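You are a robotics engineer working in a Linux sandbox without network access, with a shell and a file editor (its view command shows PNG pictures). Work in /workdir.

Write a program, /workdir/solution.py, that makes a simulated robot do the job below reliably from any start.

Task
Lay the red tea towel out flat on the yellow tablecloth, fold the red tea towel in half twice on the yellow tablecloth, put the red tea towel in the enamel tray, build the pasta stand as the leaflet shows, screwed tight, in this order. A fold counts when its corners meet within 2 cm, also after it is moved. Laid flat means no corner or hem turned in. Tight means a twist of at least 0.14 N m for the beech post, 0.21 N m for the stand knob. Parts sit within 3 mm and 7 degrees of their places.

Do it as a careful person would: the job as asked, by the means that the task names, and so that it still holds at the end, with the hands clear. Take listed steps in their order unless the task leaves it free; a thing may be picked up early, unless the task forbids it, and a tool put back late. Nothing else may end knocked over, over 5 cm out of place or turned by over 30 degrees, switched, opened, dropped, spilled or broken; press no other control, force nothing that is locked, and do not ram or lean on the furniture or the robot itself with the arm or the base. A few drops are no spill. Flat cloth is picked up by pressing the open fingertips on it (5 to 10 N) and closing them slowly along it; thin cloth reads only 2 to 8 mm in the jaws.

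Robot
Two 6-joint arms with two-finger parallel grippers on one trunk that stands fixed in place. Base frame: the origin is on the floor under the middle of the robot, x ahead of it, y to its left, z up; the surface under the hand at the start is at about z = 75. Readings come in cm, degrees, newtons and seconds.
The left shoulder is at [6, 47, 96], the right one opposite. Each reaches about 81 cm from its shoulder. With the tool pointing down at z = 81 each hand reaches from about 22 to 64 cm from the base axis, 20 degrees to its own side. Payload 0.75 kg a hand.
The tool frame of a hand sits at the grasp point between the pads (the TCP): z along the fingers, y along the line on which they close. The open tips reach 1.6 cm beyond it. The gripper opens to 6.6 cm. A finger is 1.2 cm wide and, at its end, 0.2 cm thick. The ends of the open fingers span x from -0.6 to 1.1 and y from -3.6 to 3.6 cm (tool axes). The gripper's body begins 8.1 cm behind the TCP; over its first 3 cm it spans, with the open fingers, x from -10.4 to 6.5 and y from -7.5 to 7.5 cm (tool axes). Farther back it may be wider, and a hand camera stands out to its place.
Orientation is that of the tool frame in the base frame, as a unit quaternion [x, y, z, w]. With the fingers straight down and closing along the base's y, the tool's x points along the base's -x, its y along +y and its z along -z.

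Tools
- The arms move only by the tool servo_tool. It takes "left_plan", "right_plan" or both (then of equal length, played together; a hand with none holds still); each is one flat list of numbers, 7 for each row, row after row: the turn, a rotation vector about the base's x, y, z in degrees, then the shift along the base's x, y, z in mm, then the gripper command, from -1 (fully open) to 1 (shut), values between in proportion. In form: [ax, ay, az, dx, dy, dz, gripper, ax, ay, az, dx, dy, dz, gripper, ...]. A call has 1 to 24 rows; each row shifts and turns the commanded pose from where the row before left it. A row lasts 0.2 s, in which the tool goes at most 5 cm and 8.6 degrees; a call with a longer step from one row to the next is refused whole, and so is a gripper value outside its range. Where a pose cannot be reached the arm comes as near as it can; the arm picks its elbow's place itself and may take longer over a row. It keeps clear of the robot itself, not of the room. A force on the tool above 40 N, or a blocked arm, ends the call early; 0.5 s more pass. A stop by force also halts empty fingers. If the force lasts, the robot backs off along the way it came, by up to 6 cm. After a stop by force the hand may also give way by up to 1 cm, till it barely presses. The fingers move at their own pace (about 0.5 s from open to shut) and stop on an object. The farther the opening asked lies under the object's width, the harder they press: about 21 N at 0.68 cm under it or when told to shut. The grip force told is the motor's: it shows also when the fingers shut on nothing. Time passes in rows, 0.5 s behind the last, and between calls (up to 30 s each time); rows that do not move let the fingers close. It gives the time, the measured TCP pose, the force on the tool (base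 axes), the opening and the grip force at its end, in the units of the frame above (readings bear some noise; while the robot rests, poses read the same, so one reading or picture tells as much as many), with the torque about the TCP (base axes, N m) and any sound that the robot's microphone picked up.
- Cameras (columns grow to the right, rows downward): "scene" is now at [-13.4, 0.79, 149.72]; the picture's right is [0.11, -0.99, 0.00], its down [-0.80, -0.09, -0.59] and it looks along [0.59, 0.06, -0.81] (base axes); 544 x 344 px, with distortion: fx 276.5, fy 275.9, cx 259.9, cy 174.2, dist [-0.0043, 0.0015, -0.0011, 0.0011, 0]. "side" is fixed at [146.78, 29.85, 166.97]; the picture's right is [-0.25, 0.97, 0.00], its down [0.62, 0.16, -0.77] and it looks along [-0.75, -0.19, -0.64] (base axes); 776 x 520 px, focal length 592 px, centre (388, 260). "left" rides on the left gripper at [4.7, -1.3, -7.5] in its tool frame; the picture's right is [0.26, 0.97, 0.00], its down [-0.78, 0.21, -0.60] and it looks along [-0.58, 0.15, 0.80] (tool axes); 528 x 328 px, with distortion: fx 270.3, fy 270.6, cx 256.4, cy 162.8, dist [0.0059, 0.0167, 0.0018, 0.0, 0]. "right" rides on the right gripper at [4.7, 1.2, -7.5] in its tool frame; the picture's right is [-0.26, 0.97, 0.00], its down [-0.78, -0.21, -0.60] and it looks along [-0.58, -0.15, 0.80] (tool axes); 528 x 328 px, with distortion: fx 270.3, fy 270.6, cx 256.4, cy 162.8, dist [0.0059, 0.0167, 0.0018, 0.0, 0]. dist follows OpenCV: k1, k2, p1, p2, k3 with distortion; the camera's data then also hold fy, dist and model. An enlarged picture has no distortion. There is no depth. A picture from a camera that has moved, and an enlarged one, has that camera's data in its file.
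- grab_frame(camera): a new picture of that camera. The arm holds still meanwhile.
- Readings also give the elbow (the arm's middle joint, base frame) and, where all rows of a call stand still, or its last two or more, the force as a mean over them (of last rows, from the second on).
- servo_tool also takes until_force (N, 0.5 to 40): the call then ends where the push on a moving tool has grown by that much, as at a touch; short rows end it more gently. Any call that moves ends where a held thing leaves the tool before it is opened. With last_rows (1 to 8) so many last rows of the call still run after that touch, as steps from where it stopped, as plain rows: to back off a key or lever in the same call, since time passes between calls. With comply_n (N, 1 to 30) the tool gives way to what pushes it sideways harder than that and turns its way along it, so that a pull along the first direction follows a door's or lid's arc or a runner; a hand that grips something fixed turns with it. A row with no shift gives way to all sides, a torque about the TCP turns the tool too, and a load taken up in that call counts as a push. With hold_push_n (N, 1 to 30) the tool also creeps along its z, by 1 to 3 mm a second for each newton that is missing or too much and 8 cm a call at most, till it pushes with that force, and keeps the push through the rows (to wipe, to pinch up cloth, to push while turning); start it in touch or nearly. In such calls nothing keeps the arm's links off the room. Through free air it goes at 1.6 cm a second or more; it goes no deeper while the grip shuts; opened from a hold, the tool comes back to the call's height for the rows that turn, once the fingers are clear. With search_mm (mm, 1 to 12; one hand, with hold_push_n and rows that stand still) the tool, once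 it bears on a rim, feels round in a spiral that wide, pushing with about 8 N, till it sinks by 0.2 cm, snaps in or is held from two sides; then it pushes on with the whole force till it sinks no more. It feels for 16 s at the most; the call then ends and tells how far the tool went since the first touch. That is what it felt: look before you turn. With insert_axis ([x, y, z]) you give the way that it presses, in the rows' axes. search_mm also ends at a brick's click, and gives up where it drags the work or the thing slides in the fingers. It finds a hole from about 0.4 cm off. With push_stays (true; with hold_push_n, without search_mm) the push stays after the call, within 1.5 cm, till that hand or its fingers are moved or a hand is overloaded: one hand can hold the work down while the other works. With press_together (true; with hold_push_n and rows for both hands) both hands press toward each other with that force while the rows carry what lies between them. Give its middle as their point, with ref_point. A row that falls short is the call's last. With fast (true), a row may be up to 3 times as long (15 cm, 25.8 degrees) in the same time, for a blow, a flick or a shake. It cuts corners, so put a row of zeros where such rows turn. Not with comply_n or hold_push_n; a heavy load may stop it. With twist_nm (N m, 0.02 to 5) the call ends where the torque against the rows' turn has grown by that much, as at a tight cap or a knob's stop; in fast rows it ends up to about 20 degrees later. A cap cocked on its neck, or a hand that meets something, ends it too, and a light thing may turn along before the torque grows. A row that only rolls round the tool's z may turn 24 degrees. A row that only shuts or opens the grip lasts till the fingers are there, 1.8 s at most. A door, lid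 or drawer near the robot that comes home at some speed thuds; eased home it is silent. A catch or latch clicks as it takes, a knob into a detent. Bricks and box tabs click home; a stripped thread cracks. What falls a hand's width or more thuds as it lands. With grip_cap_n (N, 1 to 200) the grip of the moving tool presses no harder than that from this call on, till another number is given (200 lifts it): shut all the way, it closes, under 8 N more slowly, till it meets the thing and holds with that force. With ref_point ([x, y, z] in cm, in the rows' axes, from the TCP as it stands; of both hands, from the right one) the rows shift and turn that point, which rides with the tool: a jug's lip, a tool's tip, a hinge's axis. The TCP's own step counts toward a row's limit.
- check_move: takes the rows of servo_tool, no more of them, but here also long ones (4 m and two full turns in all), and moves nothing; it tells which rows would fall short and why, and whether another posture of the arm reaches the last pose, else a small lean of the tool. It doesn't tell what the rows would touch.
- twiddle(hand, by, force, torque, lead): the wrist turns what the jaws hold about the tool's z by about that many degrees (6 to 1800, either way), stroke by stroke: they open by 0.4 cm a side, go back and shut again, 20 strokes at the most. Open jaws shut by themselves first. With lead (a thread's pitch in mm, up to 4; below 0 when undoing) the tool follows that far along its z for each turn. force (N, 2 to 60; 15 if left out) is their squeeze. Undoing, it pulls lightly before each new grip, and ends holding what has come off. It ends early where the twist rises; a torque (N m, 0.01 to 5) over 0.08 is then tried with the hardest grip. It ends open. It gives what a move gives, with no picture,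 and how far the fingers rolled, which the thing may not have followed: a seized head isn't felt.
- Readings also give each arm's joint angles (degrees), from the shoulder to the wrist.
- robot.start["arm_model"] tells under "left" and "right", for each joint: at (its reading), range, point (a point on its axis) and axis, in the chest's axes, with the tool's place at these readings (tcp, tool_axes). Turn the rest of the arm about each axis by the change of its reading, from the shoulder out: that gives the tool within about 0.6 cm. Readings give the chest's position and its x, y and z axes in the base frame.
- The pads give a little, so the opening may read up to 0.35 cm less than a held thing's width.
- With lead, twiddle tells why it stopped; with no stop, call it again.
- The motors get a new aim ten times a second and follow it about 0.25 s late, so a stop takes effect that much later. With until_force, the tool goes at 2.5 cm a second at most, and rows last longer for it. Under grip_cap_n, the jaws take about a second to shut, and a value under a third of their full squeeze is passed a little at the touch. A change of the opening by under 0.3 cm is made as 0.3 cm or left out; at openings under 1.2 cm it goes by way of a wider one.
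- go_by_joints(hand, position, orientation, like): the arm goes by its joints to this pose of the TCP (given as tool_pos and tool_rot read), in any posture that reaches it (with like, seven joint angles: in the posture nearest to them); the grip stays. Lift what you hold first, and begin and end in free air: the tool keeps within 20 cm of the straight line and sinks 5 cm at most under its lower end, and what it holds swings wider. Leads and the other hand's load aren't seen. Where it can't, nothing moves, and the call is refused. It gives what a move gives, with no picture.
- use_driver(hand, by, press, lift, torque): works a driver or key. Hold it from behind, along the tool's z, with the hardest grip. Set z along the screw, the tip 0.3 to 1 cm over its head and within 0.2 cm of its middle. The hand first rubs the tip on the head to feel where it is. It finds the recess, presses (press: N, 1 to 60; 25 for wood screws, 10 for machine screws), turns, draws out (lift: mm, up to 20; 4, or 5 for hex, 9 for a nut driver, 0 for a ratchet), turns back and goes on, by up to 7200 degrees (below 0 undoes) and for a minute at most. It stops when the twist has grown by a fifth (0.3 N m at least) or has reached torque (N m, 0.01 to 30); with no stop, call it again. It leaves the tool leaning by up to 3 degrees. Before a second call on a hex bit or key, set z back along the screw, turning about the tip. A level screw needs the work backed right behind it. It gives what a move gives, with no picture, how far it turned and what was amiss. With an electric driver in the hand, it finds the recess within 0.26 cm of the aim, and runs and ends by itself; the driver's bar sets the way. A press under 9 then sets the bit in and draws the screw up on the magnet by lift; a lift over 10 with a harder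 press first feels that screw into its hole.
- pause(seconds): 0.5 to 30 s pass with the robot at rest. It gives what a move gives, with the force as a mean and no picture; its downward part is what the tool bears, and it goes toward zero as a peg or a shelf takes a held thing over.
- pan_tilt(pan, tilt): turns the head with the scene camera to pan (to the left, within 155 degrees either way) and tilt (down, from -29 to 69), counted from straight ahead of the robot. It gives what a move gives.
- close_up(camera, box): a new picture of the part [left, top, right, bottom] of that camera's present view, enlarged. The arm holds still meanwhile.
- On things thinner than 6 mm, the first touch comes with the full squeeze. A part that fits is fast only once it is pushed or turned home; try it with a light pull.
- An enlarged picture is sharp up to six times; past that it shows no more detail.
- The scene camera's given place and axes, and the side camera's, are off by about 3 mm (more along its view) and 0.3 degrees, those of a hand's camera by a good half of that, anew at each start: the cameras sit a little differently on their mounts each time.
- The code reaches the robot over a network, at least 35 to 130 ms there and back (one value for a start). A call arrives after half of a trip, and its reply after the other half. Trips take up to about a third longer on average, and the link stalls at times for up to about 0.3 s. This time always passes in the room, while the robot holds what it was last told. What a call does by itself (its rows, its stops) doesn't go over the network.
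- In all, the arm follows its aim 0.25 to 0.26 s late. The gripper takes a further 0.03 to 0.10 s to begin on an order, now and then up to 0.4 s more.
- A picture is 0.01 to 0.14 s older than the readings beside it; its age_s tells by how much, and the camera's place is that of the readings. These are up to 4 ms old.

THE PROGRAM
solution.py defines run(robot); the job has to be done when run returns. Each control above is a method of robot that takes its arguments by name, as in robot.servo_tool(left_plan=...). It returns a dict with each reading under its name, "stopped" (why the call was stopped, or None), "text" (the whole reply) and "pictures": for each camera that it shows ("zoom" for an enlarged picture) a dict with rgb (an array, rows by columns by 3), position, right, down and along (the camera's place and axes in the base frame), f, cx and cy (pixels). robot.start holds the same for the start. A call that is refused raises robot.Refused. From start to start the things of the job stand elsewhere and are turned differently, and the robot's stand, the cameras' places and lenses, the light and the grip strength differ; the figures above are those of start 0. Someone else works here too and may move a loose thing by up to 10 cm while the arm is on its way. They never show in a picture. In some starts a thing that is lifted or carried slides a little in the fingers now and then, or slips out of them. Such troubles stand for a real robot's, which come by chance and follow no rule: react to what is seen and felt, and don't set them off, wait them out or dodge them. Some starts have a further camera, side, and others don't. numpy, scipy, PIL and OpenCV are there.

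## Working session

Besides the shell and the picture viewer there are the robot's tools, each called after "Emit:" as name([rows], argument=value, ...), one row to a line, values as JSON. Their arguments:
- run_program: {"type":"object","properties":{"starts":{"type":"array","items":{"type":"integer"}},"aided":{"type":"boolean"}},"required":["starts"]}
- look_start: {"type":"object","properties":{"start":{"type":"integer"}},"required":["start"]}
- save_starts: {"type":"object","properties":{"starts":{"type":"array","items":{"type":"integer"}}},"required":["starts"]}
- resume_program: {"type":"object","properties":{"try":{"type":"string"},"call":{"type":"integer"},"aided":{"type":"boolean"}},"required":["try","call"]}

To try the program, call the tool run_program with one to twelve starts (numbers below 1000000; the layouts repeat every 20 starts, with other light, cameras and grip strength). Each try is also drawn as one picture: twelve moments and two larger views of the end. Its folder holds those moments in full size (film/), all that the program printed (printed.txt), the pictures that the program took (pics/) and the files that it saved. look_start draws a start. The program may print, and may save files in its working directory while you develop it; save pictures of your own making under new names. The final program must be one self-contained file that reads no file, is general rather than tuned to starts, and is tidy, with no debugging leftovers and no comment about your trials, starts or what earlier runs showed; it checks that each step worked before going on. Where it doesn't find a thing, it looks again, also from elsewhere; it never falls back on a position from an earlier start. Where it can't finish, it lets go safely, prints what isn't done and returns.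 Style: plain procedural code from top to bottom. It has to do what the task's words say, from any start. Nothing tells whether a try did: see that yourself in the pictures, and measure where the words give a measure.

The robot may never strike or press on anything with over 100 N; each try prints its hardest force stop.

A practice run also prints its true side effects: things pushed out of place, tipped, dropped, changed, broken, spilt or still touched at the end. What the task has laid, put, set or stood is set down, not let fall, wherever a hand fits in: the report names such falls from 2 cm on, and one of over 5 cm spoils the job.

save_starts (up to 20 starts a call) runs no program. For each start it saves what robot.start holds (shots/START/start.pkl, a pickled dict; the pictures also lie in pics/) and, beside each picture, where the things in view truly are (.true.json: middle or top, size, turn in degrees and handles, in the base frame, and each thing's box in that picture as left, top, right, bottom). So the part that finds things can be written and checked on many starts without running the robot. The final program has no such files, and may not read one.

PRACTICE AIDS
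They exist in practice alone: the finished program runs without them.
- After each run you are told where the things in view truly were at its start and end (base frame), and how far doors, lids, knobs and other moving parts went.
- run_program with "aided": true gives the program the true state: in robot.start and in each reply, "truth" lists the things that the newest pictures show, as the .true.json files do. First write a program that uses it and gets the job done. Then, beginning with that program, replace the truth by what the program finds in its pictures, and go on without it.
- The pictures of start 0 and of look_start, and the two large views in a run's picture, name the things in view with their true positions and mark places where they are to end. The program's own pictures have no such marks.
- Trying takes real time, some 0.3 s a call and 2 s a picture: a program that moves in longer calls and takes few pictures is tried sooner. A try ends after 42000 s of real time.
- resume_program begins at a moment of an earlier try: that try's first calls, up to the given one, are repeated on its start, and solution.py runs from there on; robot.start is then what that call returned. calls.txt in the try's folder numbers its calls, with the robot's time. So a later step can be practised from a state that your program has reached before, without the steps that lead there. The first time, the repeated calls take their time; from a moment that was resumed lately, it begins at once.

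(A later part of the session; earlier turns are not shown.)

```bash
cd /workdir && ls && cat src/core.py
```

```text
pics
runs
shots
solution.py
src
start0
tmp
import cv2
import numpy as np
from scipy.optimize import least_squares
from scipy.spatial import ConvexHull
from scipy.spatial.transform import Rotation

# Lengths are in cm and angles in degrees, in the base frame as the scene camera sees it.
HANDS = ("left", "right")
JOINTS = [0, 1, 3, 4, 5, 6]
UP = np.array([0.0, 0.0, 1.0])
ORIGIN = np.zeros(3)
LEVEL = np.eye(3)
TABLE = 75.0
OPEN = 6.6
TIP = 1.6
PLAY = np.array([0.12, 1.05, 0.33, 0.1, 0.12, 0.12])  # how far each joint trails its aim by friction

S = {}  # what is known of the robot and the things


class Failed(Exception):
    """A step could not be done."""


# ---------------------------------------------------------------- geometry

def vec(*a):
    return np.array(a, float)


def unit(v):
    v = np.asarray(v, float)
    return v / (np.linalg.norm(v, axis=-1, keepdims=True) + 1e-12)


def norm(v):
    return float(np.linalg.norm(v))


def rot(v):
    """Rotation matrix of a rotation vector."""
    return cv2.Rodrigues(np.radians(np.asarray(v, float)))[0]


def rotvec(R):
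    return Rotation.from_matrix(R).as_rotvec(degrees=True)


def turn_onto(a, b):
    """The smallest rotation that takes the direction a to b."""
    normal = np.cross(unit(a), unit(b))
    return rot(unit(normal) * angle(a, b))


def angle(a, b):
    return float(np.degrees(np.arccos(np.clip(unit(a) @ unit(b), -1, 1))))


def heading(yaw):
    return vec(np.cos(np.radians(yaw)), np.sin(np.radians(yaw)), 0)


def bearing(v):
    return float(np.degrees(np.arctan2(v[1], v[0])))


def wrap(a, period=360):
    return (a + period / 2) % period - period / 2


def at_height(p, z):
    return vec(p[0], p[1], z)


def apart(a, b):
    """Level distance."""
    return float(np.hypot(a[0] - b[0], a[1] - b[1]))


def tool(yaw, lean=0.0):
    """Fingers down, the hand camera looking toward yaw, the fingers leaning that way by lean."""
    return rot(yaw * UP) @ rot((0, -lean, 0)) @ np.diag([-1.0, 1.0, -1.0])


# ---------------------------------------------------------------- arm model

def forward(hand, q):
    """Tool position, tool axes and Jacobian at the joint angles q, as the motors tell them."""
    m = S["model"][hand]
    R, t = LEVEL, ORIGIN
    axes, points = [], []
    for a, c, d in zip(m["axis"], m["point"], q - m["at"]):
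        axes.append(R @ a)
        points.append(R @ c + t)
        turn = rot(a * d)
        R, t = R @ turn, t + R @ (c - turn @ c)
    p, axes = R @ m["tcp"] + t, np.array(axes)
    return p, R @ m["axes"], np.vstack([np.radians(np.cross(axes, p - np.array(points))).T, axes.T])


def actual(hand, q, errors=None):
    """The same for the real arm: errors holds its joint offsets, its base's shift and tilt, and its sag."""
    e = S["errors"][hand] if errors is None else errors
    upper, fore, wrist = np.sin(np.radians([q[1] + 11, q[1] + q[2], q[1] + q[2] + q[4]]))
    p, R, J = forward(hand, q + e[:6] + vec(0, e[11] * (upper + fore - 1.4) / 2, e[12] * (fore - 1), 0, e[13] * wrist, 0))
    tilt = rot((e[9], e[10], 0))
    return tilt @ (p - shoulder(hand)) + shoulder(hand) + e[6:9], tilt @ R, J


def shoulder(hand):
    return S["model"][hand]["point"][1]


def inverse(hand, p, R, q, model=actual, stiff=0.3):
    """Joint angles near q for a tool pose, and whether they reach it."""
    low, high = S["model"][hand]["range"].T
    weight = vec(1, 1, 1, stiff, stiff, stiff)
    q = np.array(q, float)
    for _ in range(40):
        p0, R0, J = model(hand, q)
        e = np.r_[p - p0, rotvec(R @ R0.T)] * weight
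        if norm(e) < 0.002:
            break
        J = J * weight[:, None]
        step = np.linalg.solve(J.T @ J + 1e-4 * np.eye(6), J.T @ e)
        q = np.clip(q + step * min(1, 20 / (abs(step).max() + 1e-9)), low + 3, high - 3)
    return q, norm(e) < 0.05


def posture(hand, p, R):
    """Joint angles with the elbow up and the wrist bent down for a tool pose, or None."""
    m = S["model"][hand]
    way = bearing(p - 20 * R[:, 2] - shoulder(hand))
    base = m["at"][0] + wrap(way - bearing(m["point"][4] - shoulder(hand))) * np.sign(m["axis"][0][2])
    seeds = [vec(base, 25, 70, 0, 70, roll) for roll in range(-150, 151, 30)]
    q, reached = inverse(hand, p, R, min(seeds, key=lambda s: norm(rotvec(forward(hand, s)[1] @ R.T))))
    return q if reached and q[2] > 18 and q[4] > 12 and abs(q[3]) < 110 else None


def setup(robot):
    start = robot.start
    S.clear()
    S.update(robot=robot, model={}, errors={}, mount={}, lens={}, q={}, slack={}, grip={}, opening={}, force={}, sights={})
    origin, axes = vec(*start["chest position"]), np.array(start["chest axes"], float).T
    for hand in HANDS:
        m = start["arm_model"][hand]
        S["model"][hand] = dict(
            at=vec(*m["at"])[JOINTS], range=np.array(m["range"])[JOINTS],
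            point=np.array(m["point"])[JOINTS] @ axes.T + origin, axis=unit(np.array(m["axis"])[JOINTS] @ axes.T),
            tcp=axes @ m["tcp"] + origin, axes=Rotation.from_matrix(axes @ np.array(m["tool_axes"]).T).as_matrix())
        S["errors"][hand], S["slack"][hand], S["sights"][hand] = np.zeros(14), np.zeros(6), []
        S["grip"][hand] = start[hand + "_opening"]
    note(start)


def note(reply):
    """Keeps the readings of a reply; the joint angles are sharpened by the finer tool readings."""
    for hand in HANDS:
        if hand + "_tool_pos" in reply:
            q = vec(*reply[hand + "_joint angles"])[JOINTS]
            p, R, J = forward(hand, q)
            e = np.r_[reply[hand + "_tool_pos"] - p, rotvec(Rotation.from_quat(reply[hand + "_tool_rot"]).as_matrix() @ R.T)]
            weight = vec(5, 5, 5, 1, 1, 1)
            J = J * weight[:, None]
            S["q"][hand] = q + np.linalg.solve(J.T @ J + np.eye(6), J.T @ (e * weight))
            S["opening"][hand] = reply[hand + "_opening"]
            S["force"][hand] = vec(*reply.get(hand + "_mean force", reply[hand + "_contact_force"]))
            S["reply"] = reply
    return reply


def call(name, **args):
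    return note(getattr(S["robot"], name)(**args))


def pose(hand):
    return actual(hand, S["q"][hand])[:2]


# ---------------------------------------------------------------- moving

def rows_between(a, b, opening):
    """Rows of servo_tool from the aim a to the aim b."""
    turn, shift = rotvec(b[1] @ a[1].T), 10 * (b[0] - a[0])
    n = int(max(norm(turn) / 8.4, norm(shift) / 48)) + 1
    return [[float(v) for v in (*turn / n, *shift / n, np.clip(1 - 2 * opening / OPEN, -1, 1))]] * n


def follow(ways, openings=None, rest=1, free=True, **options):
    """Takes the arms along ways, {hand: [joint angles, ...]}, leading each joint by its friction.

    With free false, what an arm falls short of its way is remembered as the push that it keeps up.
    """
    S["grip"].update(openings or {})
    plans, aims = {}, {}
    for hand, way in ways.items():
        q, slack = S["q"][hand], S["slack"][hand]
        aim, plans[hand] = forward(hand, q + slack), []
        for k, step in enumerate(way):
            lead = np.clip(np.clip(slack, -PLAY, PLAY) + PLAY * (step - q) / 0.03, -PLAY, PLAY)
            for target in [q + lead] * int(k == 0 and abs(lead - slack).max() > 0.5) + [step + lead]:
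                ahead = forward(hand, target)
                plans[hand] += rows_between(aim, ahead, S["grip"][hand])
                aim = ahead
            q, slack = step, lead
        aims[hand] = q + slack
    count = max(len(rows) for rows in plans.values()) + rest
    for hand, rows in plans.items():
        rows += rows_between((ORIGIN, LEVEL), (ORIGIN, LEVEL), S["grip"][hand]) * (count - len(rows))
    for first in range(0, count, 24):
        reply = call("servo_tool", **{hand + "_plan": sum(rows[first:first + 24], []) for hand, rows in plans.items()}, **options)
        if reply["stopped"]:
            break
    for hand in ways:
        slack = aims[hand] - S["q"][hand]
        S["slack"][hand] = np.zeros(6) if reply["stopped"] else np.clip(slack, -PLAY, PLAY) if free else slack
    return reply


def straight(hand, poses, step=3.0):
    """Joint angles along straight lines from where the tool is through the poses."""
    q, (p0, R0), way = S["q"][hand], pose(hand), []
    for p, R in poses:
        turn = rotvec(R @ R0.T)
        n = int(max(norm(p - p0) / step, norm(turn) / min(7, 3 * step))) + 1
        for k in range(1, n + 1):
            q, reached = inverse(hand, p0 + (p - p0) * k / n, rot(turn * k / n) @ R0, q)
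            if not reached and norm(actual(hand, q)[0] - p0 - (p - p0) * k / n) > 0.7:
                raise Failed(f"the {hand} arm does not reach {np.round(p).tolist()}")
            way.append(q)
        p0, R0 = p, R
    return way


def move(hand, p, R=None, step=3.0, opening=None, **options):
    R = pose(hand)[1] if R is None else R
    return follow({hand: straight(hand, [(np.array(p, float), R)], step)}, None if opening is None else {hand: opening}, **options)


def shift(hand, by, **options):
    return move(hand, pose(hand)[0] + by, **options)


def swing(hand, p, R, step=4.0, opening=None):
    """Goes through free air by the joints, never lower than the lower of both ends."""
    goal = posture(hand, np.array(p, float), R)
    if goal is None:
        raise Failed(f"the {hand} arm does not reach {np.round(p).tolist()}")
    q0, (p0, _) = S["q"][hand], pose(hand)
    n = int(max(1.2 * norm(p - p0) / step, abs(goal - q0).max() / (2 * step))) + 1
    way = []
    for k in range(1, n + 1):
        q = q0 + (goal - q0) * k / n
        here, axes, _ = actual(hand, q)
        way.append(inverse(hand, at_height(here, max(here[2], p0[2] + (p[2] - p0[2]) * k / n)), axes, q)[0])
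    return follow({hand: way}, None if opening is None else {hand: opening})


def travel(hand, p, R, height, step=4.0, opening=None):
    """Goes up to height, across, and down to the pose."""
    here, axes = pose(hand)
    if here[2] < height - 1:
        move(hand, at_height(here, height), axes, step, rest=0)
    swing(hand, at_height(p, max(height, p[2])), R, step, opening)
    if p[2] < height:
        move(hand, p, R, step)


def settle(hand, p, R, within=0.06, point=ORIGIN, tries=6):
    """Brings the tool, and most exactly its point (tool axes), to the pose against the joints' friction."""
    for _ in range(tries):
        here, axes, J = actual(hand, S["q"][hand])
        off, turned = p + R @ point - here - axes @ point, rotvec(R @ axes.T)
        if norm(off) < within and norm(turned) < 0.35 + 3 * within:
            return True
        if norm(off) > 0.6 or norm(turned) > 1.5:
            move(hand, p, R, step=0.8)
            continue
        J = np.vstack([J[:3] + np.radians(np.cross(J[3:].T, axes @ point)).T, 0.09 * J[3:]])
        wanted, best = np.r_[off, 0.09 * turned], None
        for choice in range(1, 64):
            used = np.array([choice >> j & 1 for j in range(6)], bool)
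            step = np.zeros(6)
            step[used] = np.linalg.lstsq(J[:, used], wanted, rcond=None)[0]
            jumps = np.maximum(0.14 - abs(step), 0) * used * np.linalg.norm(J, axis=0)
            cost = norm(J @ step - wanted) ** 2 + jumps @ jumps + 1e-4 * used.sum()
            if best is None or cost < best[0]:
                best = cost, step
        follow({hand: [S["q"][hand] + best[1]]})
    return False


def grip(hand, opening, **options):
    """Moves only the fingers, and returns the opening that they reach."""
    S["grip"][hand] = opening
    row = rows_between((ORIGIN, LEVEL), (ORIGIN, LEVEL), opening)[0]
    call("servo_tool", **{hand + "_plan": row * 2}, **options)
    return S["opening"][hand]
```

```bash
cd /workdir && cat src/vision.py && cat src/exp2.py && cat tmp/u.py && cat tmp/t1.py
```

```text
# ---------------------------------------------------------------- pictures

def prepared(picture):
    pic = dict(picture)
    pic["eye"] = np.array(pic["position"], float)
    pic["axes"] = Rotation.from_matrix(np.array([pic["right"], pic["down"], pic["along"]], float).T).as_matrix()
    pic["size"] = vec(*pic["rgb"].shape[1::-1])
    return pic


def project(pic, points):
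    """Pixel places (whole numbers are pixel middles) of points in the base frame."""
    c = (np.asarray(points, float) - pic["eye"]) @ pic["axes"]
    depth = np.maximum(c[..., 2], 0.5)
    x, y = c[..., 0] / depth, c[..., 1] / depth
    if pic.get("dist") is not None:
        k1, k2, p1, p2, k3 = pic["dist"]
        r2 = np.minimum(x * x + y * y, 4)
        s = 1 + r2 * (k1 + r2 * (k2 + r2 * k3))
        x, y = x * s + 2 * p1 * x * y + p2 * (r2 + 2 * x * x), y * s + p1 * (r2 + 2 * y * y) + 2 * p2 * x * y
    return np.stack([pic["cx"] - 0.5 + pic["f"] * x, pic["cy"] - 0.5 + pic.get("fy", pic["f"]) * y], -1)


def rays(pic, pixels):
    pixels = np.asarray(pixels, float)
    K = np.array([[pic["f"], 0, pic["cx"] - 0.5], [0, pic.get("fy", pic["f"]), pic["cy"] - 0.5], [0, 0, 1]])
    dist = np.array(pic["dist"], float) if pic.get("dist") is not None else None
    xy = cv2.undistortPoints(pixels.reshape(-1, 1, 2), K, dist).reshape(pixels.shape)
    return unit(np.concatenate([xy, np.ones_like(xy[..., :1])], -1) @ pic["axes"].T)


def on_level(pic, pixels, z):
    """Where the lines of sight through pixels meet the height z."""
    d = rays(pic, pixels)
    return pic["eye"] + d * ((z - pic["eye"][2]) / d[..., 2:])


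def sample(image, pixels):
    shape = pixels.shape[:-1]
    flat = pixels.reshape(shape[0], -1, 2).astype(np.float32)
    out = cv2.remap(image, flat[..., 0], flat[..., 1], cv2.INTER_LINEAR, borderMode=cv2.BORDER_REPLICATE)
    return out.reshape(shape + image.shape[2:])


def inside(pic, pixels, margin=0):
    return ((pixels >= margin) & (pixels <= pic["size"] - 1 - margin)).all(-1)


# ---------------------------------------------------------------- shapes and their edges

def across(axis):
    """Two unit vectors at right angles to axis and to each other."""
    u = unit(np.cross(axis, np.eye(3)[np.argmin(abs(axis))]))
    return u, np.cross(axis, u)


def drum(a, b, radius, rims=(1, 1), sides=True):
    """A cylinder from a to b; rims tells which of its ends show as edges."""
    a, b = np.array(a, float), np.array(b, float)
    axis = unit(b - a)
    u, v = across(axis)
    angles = np.arange(16) * np.pi / 8
    normals = np.vstack([np.outer(np.cos(angles), u) + np.outer(np.sin(angles), v), axis, -axis])
    offsets = normals @ a + np.r_[np.full(16, radius * 0.97), norm(b - a), 0]
    return dict(circles=[(c, axis, radius) for c, shown in zip((a, b), rims) if shown],
                tubes=[(a, b, radius)] if sides else [], hull=(normals, offsets))


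def ring(centre, axis, radius):
    return dict(circles=[(np.array(centre, float), np.array(axis, float), radius)])


def octagon(radius, low, high):
    """An upright eight-sided block; radius goes to the middle of its faces."""
    corners = np.array([heading(22.5 + 45 * k) for k in range(8)]) * radius / np.cos(np.pi / 8)
    lines = [(corners[k] + z * UP, corners[k - 1] + z * UP) for k in range(8) for z in (low, high)]
    lines += [(c + low * UP, c + high * UP) for c in corners]
    normals = np.array([heading(45 * k) for k in range(8)] + [UP, -UP])
    return dict(lines=lines, hull=(normals, np.r_[np.full(8, radius), high, -low]))


def block(corners):
    """The convex body round the corners; it only hides things."""
    faces = np.unique(ConvexHull(corners).equations.round(6), axis=0)
    return dict(hull=(faces[:, :3], -faces[:, 3]))


def placed(shapes, p, R):
    """The shapes turned by R and shifted by p."""
    out = []
    for s in shapes:
        t = dict(circles=[(R @ c + p, R @ n, r) for c, n, r in s.get("circles", ())],
                 tubes=[(R @ a + p, R @ b + p, r) for a, b, r in s.get("tubes", ())],
                 lines=[(R @ a + p, R @ b + p) for a, b in s.get("lines", ())])
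        if "hull" in s:
            normals = s["hull"][0] @ R.T
            t["hull"] = normals, s["hull"][1] + normals @ p
        out.append(t)
    return out


def hidden(points, eye, shapes):
    """Which points have one of the shapes between them and the eye."""
    out = np.zeros(len(points), bool)
    for s in shapes:
        if "hull" in s:
            normals, offsets = s["hull"]
            room = offsets - 0.015 - points @ normals.T
            speed = (eye - points) @ normals.T
            t = room / np.where(abs(speed) < 1e-9, 1e-9, speed)
            enter = np.where(speed < 0, t, 0).max(1).clip(0)
            leave = np.where(speed >= 0, t, 1).min(1).clip(None, 1)
            out |= enter < leave
    return out


def edges(pic, shapes, covers=(), spacing=5):
    """Points on the visible edges of shapes, their pixels, and the edges' normals in the picture."""
    eye, points, ways = pic["eye"], [np.zeros((0, 3))], [np.zeros((0, 3))]

    def count(length, at):
        return int(np.clip(length * pic["f"] / max(norm(at - eye), 3) / spacing, 4, 120))

    for s in shapes:
        lines = list(s.get("lines", ()))
        for a, b, r in s.get("tubes", ()):
            axis = unit(b - a)
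            toward = eye - a - axis * ((eye - a) @ axis)
            c = min(r / (norm(toward) + 1e-9), 1)
            for side in (-1, 1):
                offset = r * (c * unit(toward) + side * np.sqrt(1 - c * c) * np.cross(axis, unit(toward)))
                lines.append((a + offset, b + offset))
        for a, b in lines:
            n = count(norm(b - a), (a + b) / 2)
            points.append(a + np.outer((np.arange(n) + 0.5) / n, b - a))
            ways.append(np.tile(unit(b - a), (n, 1)))
        for c, axis, r in s.get("circles", ()):
            u, v = across(axis)
            angles = np.linspace(0, 2 * np.pi, max(16, count(6.3 * r, c)), endpoint=False)
            points.append(c + r * (np.outer(np.cos(angles), u) + np.outer(np.sin(angles), v)))
            ways.append(np.outer(-np.sin(angles), u) + np.outer(np.cos(angles), v))
    points, ways = np.vstack(points), np.vstack(ways)
    pixels = project(pic, points)
    keep = inside(pic, pixels, 3) & ~hidden(points, eye, [*shapes, *covers, *pic.get("covers", ())])
    points, ways, pixels = points[keep], ways[keep], pixels[keep]
    along = unit(project(pic, points + 0.01 * ways) - pixels)
    return points, pixels, along[:, ::-1] * (1, -1)


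def slopes(pic, blur=1.2):
    """The picture's colour gradients, in a scale that weighs dark and bright parts alike."""
    if ("slopes", blur) not in pic:
        rgb = np.sqrt(pic["rgb"].astype(np.float32) + 8)
        grey = rgb.mean(-1)
        layers = cv2.GaussianBlur(np.dstack([grey, 1.5 * (rgb[..., 0] - rgb[..., 1]), 1.2 * (rgb[..., 1] - rgb[..., 2])]), (0, 0), blur)
        pic["slopes", blur] = [cv2.Sobel(layers, cv2.CV_32F, *d, scale=blur / 8) for d in ((1, 0), (0, 1))]
    return pic["slopes", blur]


def edge_strength(pic, pixels, normals, blur=1.2):
    """How clearly an edge with the given normal runs through each pixel, from 0 to 1."""
    gx, gy = (sample(g, pixels) for g in slopes(pic, blur))
    nx, ny = normals[..., :1], normals[..., 1:]
    through = np.linalg.norm(gx * nx + gy * ny, axis=-1)
    aside = np.linalg.norm(gy * nx - gx * ny, axis=-1)
    strength = np.maximum(through - 1.2 * aside, 0)
    return strength / (strength + 0.22), through


def best_shift(pic, pixels, normals, reach):
    """The shift of up to reach pixels that lays most of the given edge points on edges."""
    step = max(1.5, reach / 14)
    blur = max(1.2, round(step * 0.7))
    line = np.arange(-reach, reach + 0.1, step)
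    shifts = np.stack(np.meshgrid(line, line), -1).reshape(-1, 2)
    every = slice(None, None, len(pixels) // 200 + 1)
    score = edge_strength(pic, shifts[:, None] + pixels[every], normals[None, every], blur)[0].mean(1)
    return shifts[np.argmax(score * (1 - 0.1 * (shifts ** 2).sum(1) / reach ** 2))], step


def fit(pics, shapes, p, R, loose, reach, covers=(), frame=LEVEL):
    """Moves the shapes from the pose p, R onto the edges in the pictures.

    loose gives how far off the pose may be along (cm) and about (degrees) the axes of frame, and
    reach how far to search (cm). Returns the pose, the share of the outline that was found, and how
    firmly the edges hold each of the six ways to move.
    """
    loose = np.array(loose, float) + 1e-4
    p0, R0, x = np.array(p, float), R, np.zeros(6)
    reaches = [reach * pic["f"] / norm(p0 - pic["eye"]) for pic in pics]
    share, widths = 0.0, None
    for turn in range(10):
        p, R = p0 + frame @ x[:3], rot(frame @ x[3:]) @ R0
        now = placed(shapes, p, R)
        rows, gaps, weights, found = [], [], [], []
        for k, pic in enumerate(pics):
            points, pixels, normals = edges(pic, now, covers)
            if len(points) < 8:
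                continue
            moves = [np.tile(a, (len(points), 1)) for a in frame.T] + [np.radians(np.cross(a, points - p)) for a in frame.T]
            rows.append(np.stack([((project(pic, points + 0.01 * m) - pixels) * normals).sum(1) * 100 for m in moves], 1))
            if turn == 0:
                shift, step = best_shift(pic, pixels, normals, max(reaches[k], 3))
                widths = max(widths or 0, 3 * step, min(reaches[k] / 3, 14))
                gaps.append(normals @ shift)
                weights.append(np.ones(len(points)))
                continue
            width = max(widths * 0.7 ** (turn - 1), 2.0)
            offsets = np.arange(-np.ceil(2 * width), np.ceil(2 * width) + 0.1, 0.5)
            strength, slope = edge_strength(pic, pixels[:, None] + offsets[:, None] * normals[:, None], normals[:, None])
            peak = (slope >= np.roll(slope, 1, 1)) & (slope >= np.roll(slope, -1, 1))
            peak[:, [0, -1]] = False
            best = np.argmax(peak * strength * np.exp(-0.5 * (offsets / width) ** 2), 1)
            each = np.arange(len(points))
            a, b, c = (slope[each, np.clip(best + d, 0, len(offsets) - 1)] for d in (-1, 0, 1))
            gap = offsets[best] + 0.25 * np.clip((a - c) / (a - 2 * b + c - 1e-9), -1, 1)
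            weight = (peak * strength)[each, best]
            gaps.append(gap)
            weights.append(weight ** 2 / (1 + (2 * gap / width) ** 2))
            found.append((weight > 0.25) & (abs(gap) < 2))
        if not rows:
            return p0, R0, 0.0, np.zeros((6, 6))
        A, gaps, weights = np.vstack(rows), np.concatenate(gaps), np.concatenate(weights) * 0.5
        prior, firmness = 1 / loose ** 2, A.T @ (A * weights[:, None])
        x += np.linalg.solve(firmness + np.diag(prior), A.T @ (weights * gaps) - prior * x)
        share = float(np.concatenate(found).mean()) if found else 0.0
    return p0 + frame @ x[:3], rot(frame @ x[3:]) @ R0, share, firmness


# ---------------------------------------------------------------- the hands as the cameras see them

def finger_edges(opening):
    lines = []
    for side in (-1, 1):
        near, far, root, outer, back = (vec(x, side * (opening / 2 + y), z) for x, y, z in (
            (0.84, 0, 1.6), (-0.13, 0, 1.6), (-1.76, 0.45, -3), (0.84, 0.17, 1.6), (1.41, 1.4, -1.2)))
        lines += [(near + 0.15 * (far - near), far + 0.15 * (near - far)),
                  (far + 0.06 * (root - far), root), (outer + 0.06 * (back - outer), back)]
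    return [dict(lines=lines)]


def finger_bodies(opening):
    bodies = []
    for side in (-1, 1):
        for corners in ([(0.95, -0.08, 1.72), (-0.25, -0.08, 1.72), (0.95, 0.3, 1.72), (-0.25, 0.3, 1.72), (2.2, 0.1, -3),
                         (1.9, 2.4, -3), (-1.9, 0.35, -3), (-1.9, 2.4, -3), (-3.0, 0.6, -6.2), (-3.0, 3, -6.2), (0, 0.6, -6.2)],
                        [(x, y, z) for y in (0.45, 2.6) for x, z in ((1.6, -2.5), (2.6, -3.8), (2.9, -4.6), (2.7, -5.6), (1.6, -7), (-1, -7))]):
            bodies.append(block([(x, side * (opening / 2 + y), z) for x, y, z in corners]))
    return bodies


def box_corners(xs, ys, zs):
    return [(x, y, z) for x in xs for y in ys for z in zs]


def hand_bodies(hand):
    """What of a hand and its forearm may hide things from another camera."""
    p, R = pose(hand)
    elbow = vec(*S["reply"][hand + "_elbow"])
    bodies = finger_bodies(S["opening"][hand]) + [
        block(box_corners((-3, 3), (-7.7, 7.7), (-10, -7))), block(box_corners((-3.5, 3.5), (-3.5, 3.5), (-23, -9))),
        block(box_corners((-10.8, -3), (-2.6, 2.6), (-14, -7.5))), block(box_corners((3, 6.6), (-2.6, 2.6), (-10, -6.8)))]
    arm = [drum(p - 20 * R[:, 2], elbow, 4, (0, 0), False), drum(elbow, shoulder(hand), 4, (0, 0), False)]
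    return placed(bodies, p, R) + arm


def mount_cameras(start):
    """Where each hand camera sits on its tool: as it is told, and as it is, judged by the fingers that it shows."""
    for hand in HANDS:
        pic = prepared(start["pictures"][hand])
        p, R, _ = forward(hand, S["q"][hand])
        told = R.T @ (pic["eye"] - p), R.T @ pic["axes"]
        S["mount"][hand] = dict(told=told, eye=told[0], axes=told[1], tries=[])
        S["lens"][hand] = pic
    S["lens"]["scene"], S["scene lift"] = prepared(start["pictures"]["scene"]), 0.0


def check_mount(hand, pic):
    """Corrects the camera's place on the tool by where the open fingers lie in its picture."""
    mount = S["mount"][hand]
    view = dict(pic, eye=mount["told"][0], axes=mount["axes"], covers=())
    off, _, share, _ = fit([view], finger_edges(S["opening"][hand]), ORIGIN, LEVEL, (0.3, 0.3, 0.3, 0, 0, 0), 0.7)
    if share > 0.75:
        mount["tries"].append(mount["told"][0] - off)
        mount["eye"] = np.median(mount["tries"], 0)


def aimed(camera, picture):
    """A picture with its camera where that really is, and with the hands that may hide things in it."""
    pic = prepared(picture)
    if camera == "scene":
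        pic["eye"] = pic["eye"] + S["scene lift"] * UP
        pic["covers"] = hand_bodies("left") + hand_bodies("right")
        return pic
    mount = S["mount"][camera]
    R = pic["axes"] @ mount["told"][1].T
    pic["q"] = inverse(camera, pic["eye"] - R @ mount["told"][0], R, S["q"][camera], forward)[0]
    p, R, _ = actual(camera, pic["q"])
    pic["eye"], pic["axes"] = p + R @ mount["eye"], R @ mount["axes"]
    pic["covers"] = placed(finger_bodies(S["opening"][camera]), p, R) + hand_bodies(other(camera))
    return pic


def other(hand):
    return HANDS[1 - HANDS.index(hand)]


def whole_view(camera):
    """The camera's whole view as it stands now, without taking a picture."""
    if camera == "scene":
        return dict(S["lens"]["scene"], eye=S["lens"]["scene"]["eye"] + S["scene lift"] * UP)
    p, R = pose(camera)
    return dict(S["lens"][camera], eye=p + R @ S["mount"][camera]["eye"], axes=R @ S["mount"][camera]["axes"])


def look(camera, points=None, margin=1.0):
    """A new picture; with points, enlarged to show them and margin cm round them."""
    if points is not None:
        view, points = whole_view(camera), np.atleast_2d(points)
        pixels = project(view, points)
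        room = margin * view["f"] / norm(points.mean(0) - view["eye"])
        low, high = np.maximum(pixels.min(0) - room, 0), np.minimum(pixels.max(0) + room, view["size"])
        share = max(((high - low) / view["size"]).max(), 1 / 6)
        if share < 0.85:
            size = share * view["size"]
            corner = np.clip((low + high - size) / 2, 0, view["size"] - size)
            box = [int(v) for v in np.r_[corner, corner + size].round()]
            return aimed(camera, call("close_up", camera=camera, box=box)["pictures"]["zoom"])
    return aimed(camera, call("grab_frame", camera=camera)["pictures"][camera])


def point_head(pan, tilt):
    call("pan_tilt", pan=pan, tilt=tilt)
    S["lens"]["scene"] = prepared(call("grab_frame", camera="scene")["pictures"]["scene"])


def viewpoint(hand, target, yaw, lean, distance, slant=22):
    """The tool pose from which the hand camera has target at that distance, clear of the fingers."""
    R = tool(yaw, lean)
    eye = S["mount"][hand]["eye"]
    way = unit(vec(-np.tan(np.radians(slant)), -eye[1] / 9, 1))
    return target - R @ (eye + distance * way), R


def park(*hands):
    """Takes hands up and out of the scene camera's way."""
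    for hand in hands or HANDS:
        side = np.sign(shoulder(hand)[1])
        p = shoulder(hand) + vec(25, 8 * side, 9)
        if apart(pose(hand)[0], p) > 3:
            travel(hand, p, tool(15 * side), S.get("clear", p[2]) if apart(pose(hand)[0], p) > 12 else p[2])

def run(robot):
    import pickle
    setup(robot);mount_cameras(robot.start)
    park()
    point_head(8,50)
    tiles=[look('scene',box_corners((22,72),ys,(75,))) for ys in((-44,16),(10,70))]
    T={o['name']:o for o in robot.start['truth']} if isinstance(robot.start['truth'],list) else {o['name']:o for o in robot.start['truth']['things']}
    c=vec(43,T['yellow tablecloth']['top'][1]-27,77)
    close=[look('scene',c+vec(*d),9) for d in((8,14,0),(-8,12,0),(10,-8,0),(-7,-8,0))]
    log=[]
    for hand,views in (('right',((0,0,0,0,24),(0,0,95,0,24),(0,8,50,30,30),(-3,-8,-35,10,21),(3,-4,130,0,22),(5,-5,-60,-12,28),(-4,4,25,-15,30))),
                       ('left',((0,8,-50,0,24),(3,8,-125,5,26),(-3,6,-80,32,38),(3,9,10,0,24),(0,8,-40,30,30),(0,10,-100,35,42)))):
        for dx,dy,yaw,lean,d in views:
            p,R=viewpoint(hand,c+vec(dx,dy,0),yaw,lean,d)
            if posture(hand,p,R) is None: print('no',hand,yaw,p);continue
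            swing(hand,p,R)
            pic=look(hand);check_mount(hand,pic)
            log.append((hand,{k:v for k,v in pic.items() if not isinstance(k,tuple)},(pose(hand)[0]-p).round(2),rotvec(pose(hand)[1]@R.T).round(2)))
        park(hand)
    ok=[]
    for k in range(6):
        p=vec(40,-20,90)+np.random.uniform(-5,5,3);R=tool(20,10)
        (move if k else swing)('right',p,R);e0=norm(pose('right')[0]-p);t=S['reply']['time_s']
        settle('right',p,R);ok.append((round(e0,2),round(norm(pose('right')[0]-p),2),round(S['reply']['time_s']-t,1)))
    pickle.dump(dict(tiles=tiles,close=close,log=log,ok=ok,S={k:v for k,v in S.items() if k!='robot'}),open('log.pkl','wb'))
import json,pickle,numpy as np,cv2,glob,os
from PIL import Image
def load(p):
    p=p[:-4] if p.endswith('.png') else p
    c=json.load(open(p+'.json'))
    for k in('position','right','down','along','dist'):
        if k in c:c[k]=np.array(c[k],float)
    c['rgb']=np.array(Image.open(p+'.png').convert('RGB'))
    return c
def proj(c,P):
    P=np.asarray(P,float);d=P-c['position']
    z=d@c['along'];x=d@c['right']/z;y=d@c['down']/z
    if 'dist' in c:
        k1,k2,p1,p2,k3=c['dist'];r2=x*x+y*y;s=1+k1*r2+k2*r2**2+k3*r2**3
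        x,y=x*s+2*p1*x*y+p2*(r2+2*x*x),y*s+p1*(r2+2*y*y)+2*p2*x*y
    return np.stack([c['cx']+c['f']*x,c['cy']+c.get('fy',c['f'])*y],-1)
def top(c,x0,x1,y0,y1,z,s):
    X,Y=np.meshgrid(np.arange(x1,x0,-1/s),np.arange(y1,y0,-1/s),indexing='ij')
    uv=proj(c,np.stack([X,Y,np.full_like(X,z)],-1)).astype(np.float32)
    return cv2.remap(c['rgb'],uv[...,0]-.5,uv[...,1]-.5,cv2.INTER_LINEAR)
def grid(im,x0,x1,y0,y1,s,step=10):
    im=im.copy()
    for x in range(int(np.ceil(x0/step))*step,int(x1),step):
        r=int((x1-x)*s);cv2.line(im,(0,r),(im.shape[1],r),(0,120,255),1);cv2.putText(im,str(x),(2,r-2),0,.4,(0,0,255),1)
    for y in range(int(np.ceil(y0/step))*step,int(y1),step):
        r=int((y1-y)*s);cv2.line(im,(r,0),(r,im.shape[0]),(0,120,255),1);cv2.putText(im,str(y),(r+2,12),0,.4,(0,0,255),1)
    return im
def show(ims,cols=2,out='/workdir/tmp/m.png',W=None):
    if W: ims=[cv2.resize(i,(W,int(i.shape[0]*W/i.shape[1])),interpolation=cv2.INTER_AREA if W<i.shape[1] else cv2.INTER_LINEAR) for i in ims]
    H=max(i.shape[0] for i in ims);W=max(i.shape[1] for i in ims)
    rows=(len(ims)+cols-1)//cols
    M=np.zeros((H*rows,W*cols,3),np.uint8)
    for k,i in enumerate(ims):
        if i.ndim==2:i=np.dstack([i]*3)
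        M[(k//cols)*H:(k//cols)*H+i.shape[0],(k%cols)*W:(k%cols)*W+i.shape[1]]=i
    Image.fromarray(M).save(out)
def lib(*files):
    ns={}
    for f in files: exec(compile(open(f'/workdir/src/{f}.py').read(),f,'exec'),ns)
    return ns
def overlay(ns,pic,shapes,covers=(),col=(0,255,0),im=None,s=1):
    if im is None: im=cv2.resize(pic['rgb'],None,fx=s,fy=s,interpolation=cv2.INTER_LINEAR)
    _,px,_=ns['edges'](pic,shapes,covers)
    for u in px: cv2.circle(im,tuple(int(v) for v in np.round(((u+.5)*s-.5)*16)),10,col,-1,cv2.LINE_AA,4)
    return im
def fit_params(ns,pics,fn,x0,sig,widths=(6,4,3,2,2,1.5),covers=None):
    """fn(x,k)->shapes for picture k"""
    from scipy.optimize import least_squares
    x=np.array(x0,float);sig=np.array(sig,float)
    def raw(pic,shapes):
        h=ns['hidden'];ins=ns['inside']
        ns['hidden']=lambda p,e,s:np.zeros(len(p),bool);ns['inside']=lambda pic,px,m=0:np.ones(len(px),bool)
        q={k:v for k,v in pic.items() if k!='blind'}
        r=ns['edges'](q,shapes);ns['hidden']=h;ns['inside']=ins
        return r
    for w in widths:
        A=[];b=[];W=[]
        for k,pic in enumerate(pics):
            sh=fn(x,k);P,px,n=ns['edges'](pic,sh,covers[k] if covers else ())
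            if len(P)<3: continue
            off=np.arange(-2*w,2*w+.01,.25)
            st,sl=ns['edge_strength'](pic,px[:,None]+off[:,None]*n[:,None],n[:,None])
            sl=cv2.GaussianBlur(sl,(7,1),1.5)
            pk=(sl>=np.roll(sl,1,1))&(sl>=np.roll(sl,-1,1));pk[:,[0,-1]]=0
            bi=np.argmax(pk*st*np.exp(-.5*(off/w)**2),1);g=off[bi];wt=(pk*st)[np.arange(len(P)),bi]**2/(1+(2*g/w)**2)
            from scipy.spatial import cKDTree
            J=np.zeros((len(P),len(x)))
            for j in range(len(x)):
                d=np.zeros(len(x));d[j]=sig[j]*.002
                P2,px2,_=raw(pic,fn(x+d,k));dist,i=cKDTree(P2).query(P)
                J[:,j]=np.where(dist<.02,((px2[i]-px)*n).sum(1)/d[j],0)
            A.append(J);b.append(g);W.append(wt)
        A,b,W=np.vstack(A),np.concatenate(b),np.concatenate(W)
        H=A.T@(A*W[:,None])+np.diag(1/sig**2)
        x+=np.linalg.solve(H,A.T@(W*b)-(x-x0)/sig**2)
    return x,np.sqrt(np.diag(np.linalg.inv(H))),np.sqrt((W*b*b).sum()/W.sum())
import sys;sys.path.insert(0,'tmp')
from u import *
ns=lib('core','vision');globals().update(ns)
np.set_printoptions(precision=2,suppress=True,linewidth=200)
I=np.eye(3)
FOOT=[drum((0,0,0),(0,0,1.85),6.5,(1,1)),drum((0,0,2),(0,0,3.3),.4,(1,0))]
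HUB=[octagon(2.72,-1.1,1.1),ring((0,0,1.1),UP,.62)]+[ring(heading(45*k)*2.72,heading(45*k),.52) for k in range(8)]
WASH=[drum((0,0,-.2),(0,0,.2),1.3),ring((0,0,.2),UP,.33)]
KNOB=[drum((0,0,0),(0,0,1.4),.9,(1,0)),drum((0,0,1.6),(0,0,2.6),1.5,(1,1))]
POST=[drum((0,0,0),(0,0,20),1.1),drum((0,0,20),(0,0,22),.6,(0,1)),drum((0,0,22),(0,0,23.6),.3,(0,1))]
ROD=[drum((-7.05,0,0),(7.05,0,0),.5)]
scene=placed(FOOT,vec(50.1,3.1,75.9),I)+placed(HUB,vec(34.6,5.1,77),I)+placed(WASH,vec(49.1,-12.9,76.9),I)+placed(KNOB,vec(49.1,-20.9,75.9),I)+placed(POST,vec(55.6,-17.8+11.85,77.7),rot((90,0,0)))
for k in range(8): scene+=placed(ROD,vec(36.1,-2.4-3.8*k,77.1),I)
if __name__=='__main__':
    ims=[]
    c=vec(45,-10,77);sc=placed(scene,-c,I)
    for n in('008','009','014','015'):
        pic=prepared(load(f'runs/002_start0/pics/{n}_zoom'))
        p,R,s=fit([pic],sc,c,I,(1,1,.5,.3,.3,.5),1.5)
        print(n,p-c,rotvec(R),s)
        ims.append(overlay(ns,pic,placed(sc,p,R),s=1700/2/pic['size'][0]))
    show(ims)
```

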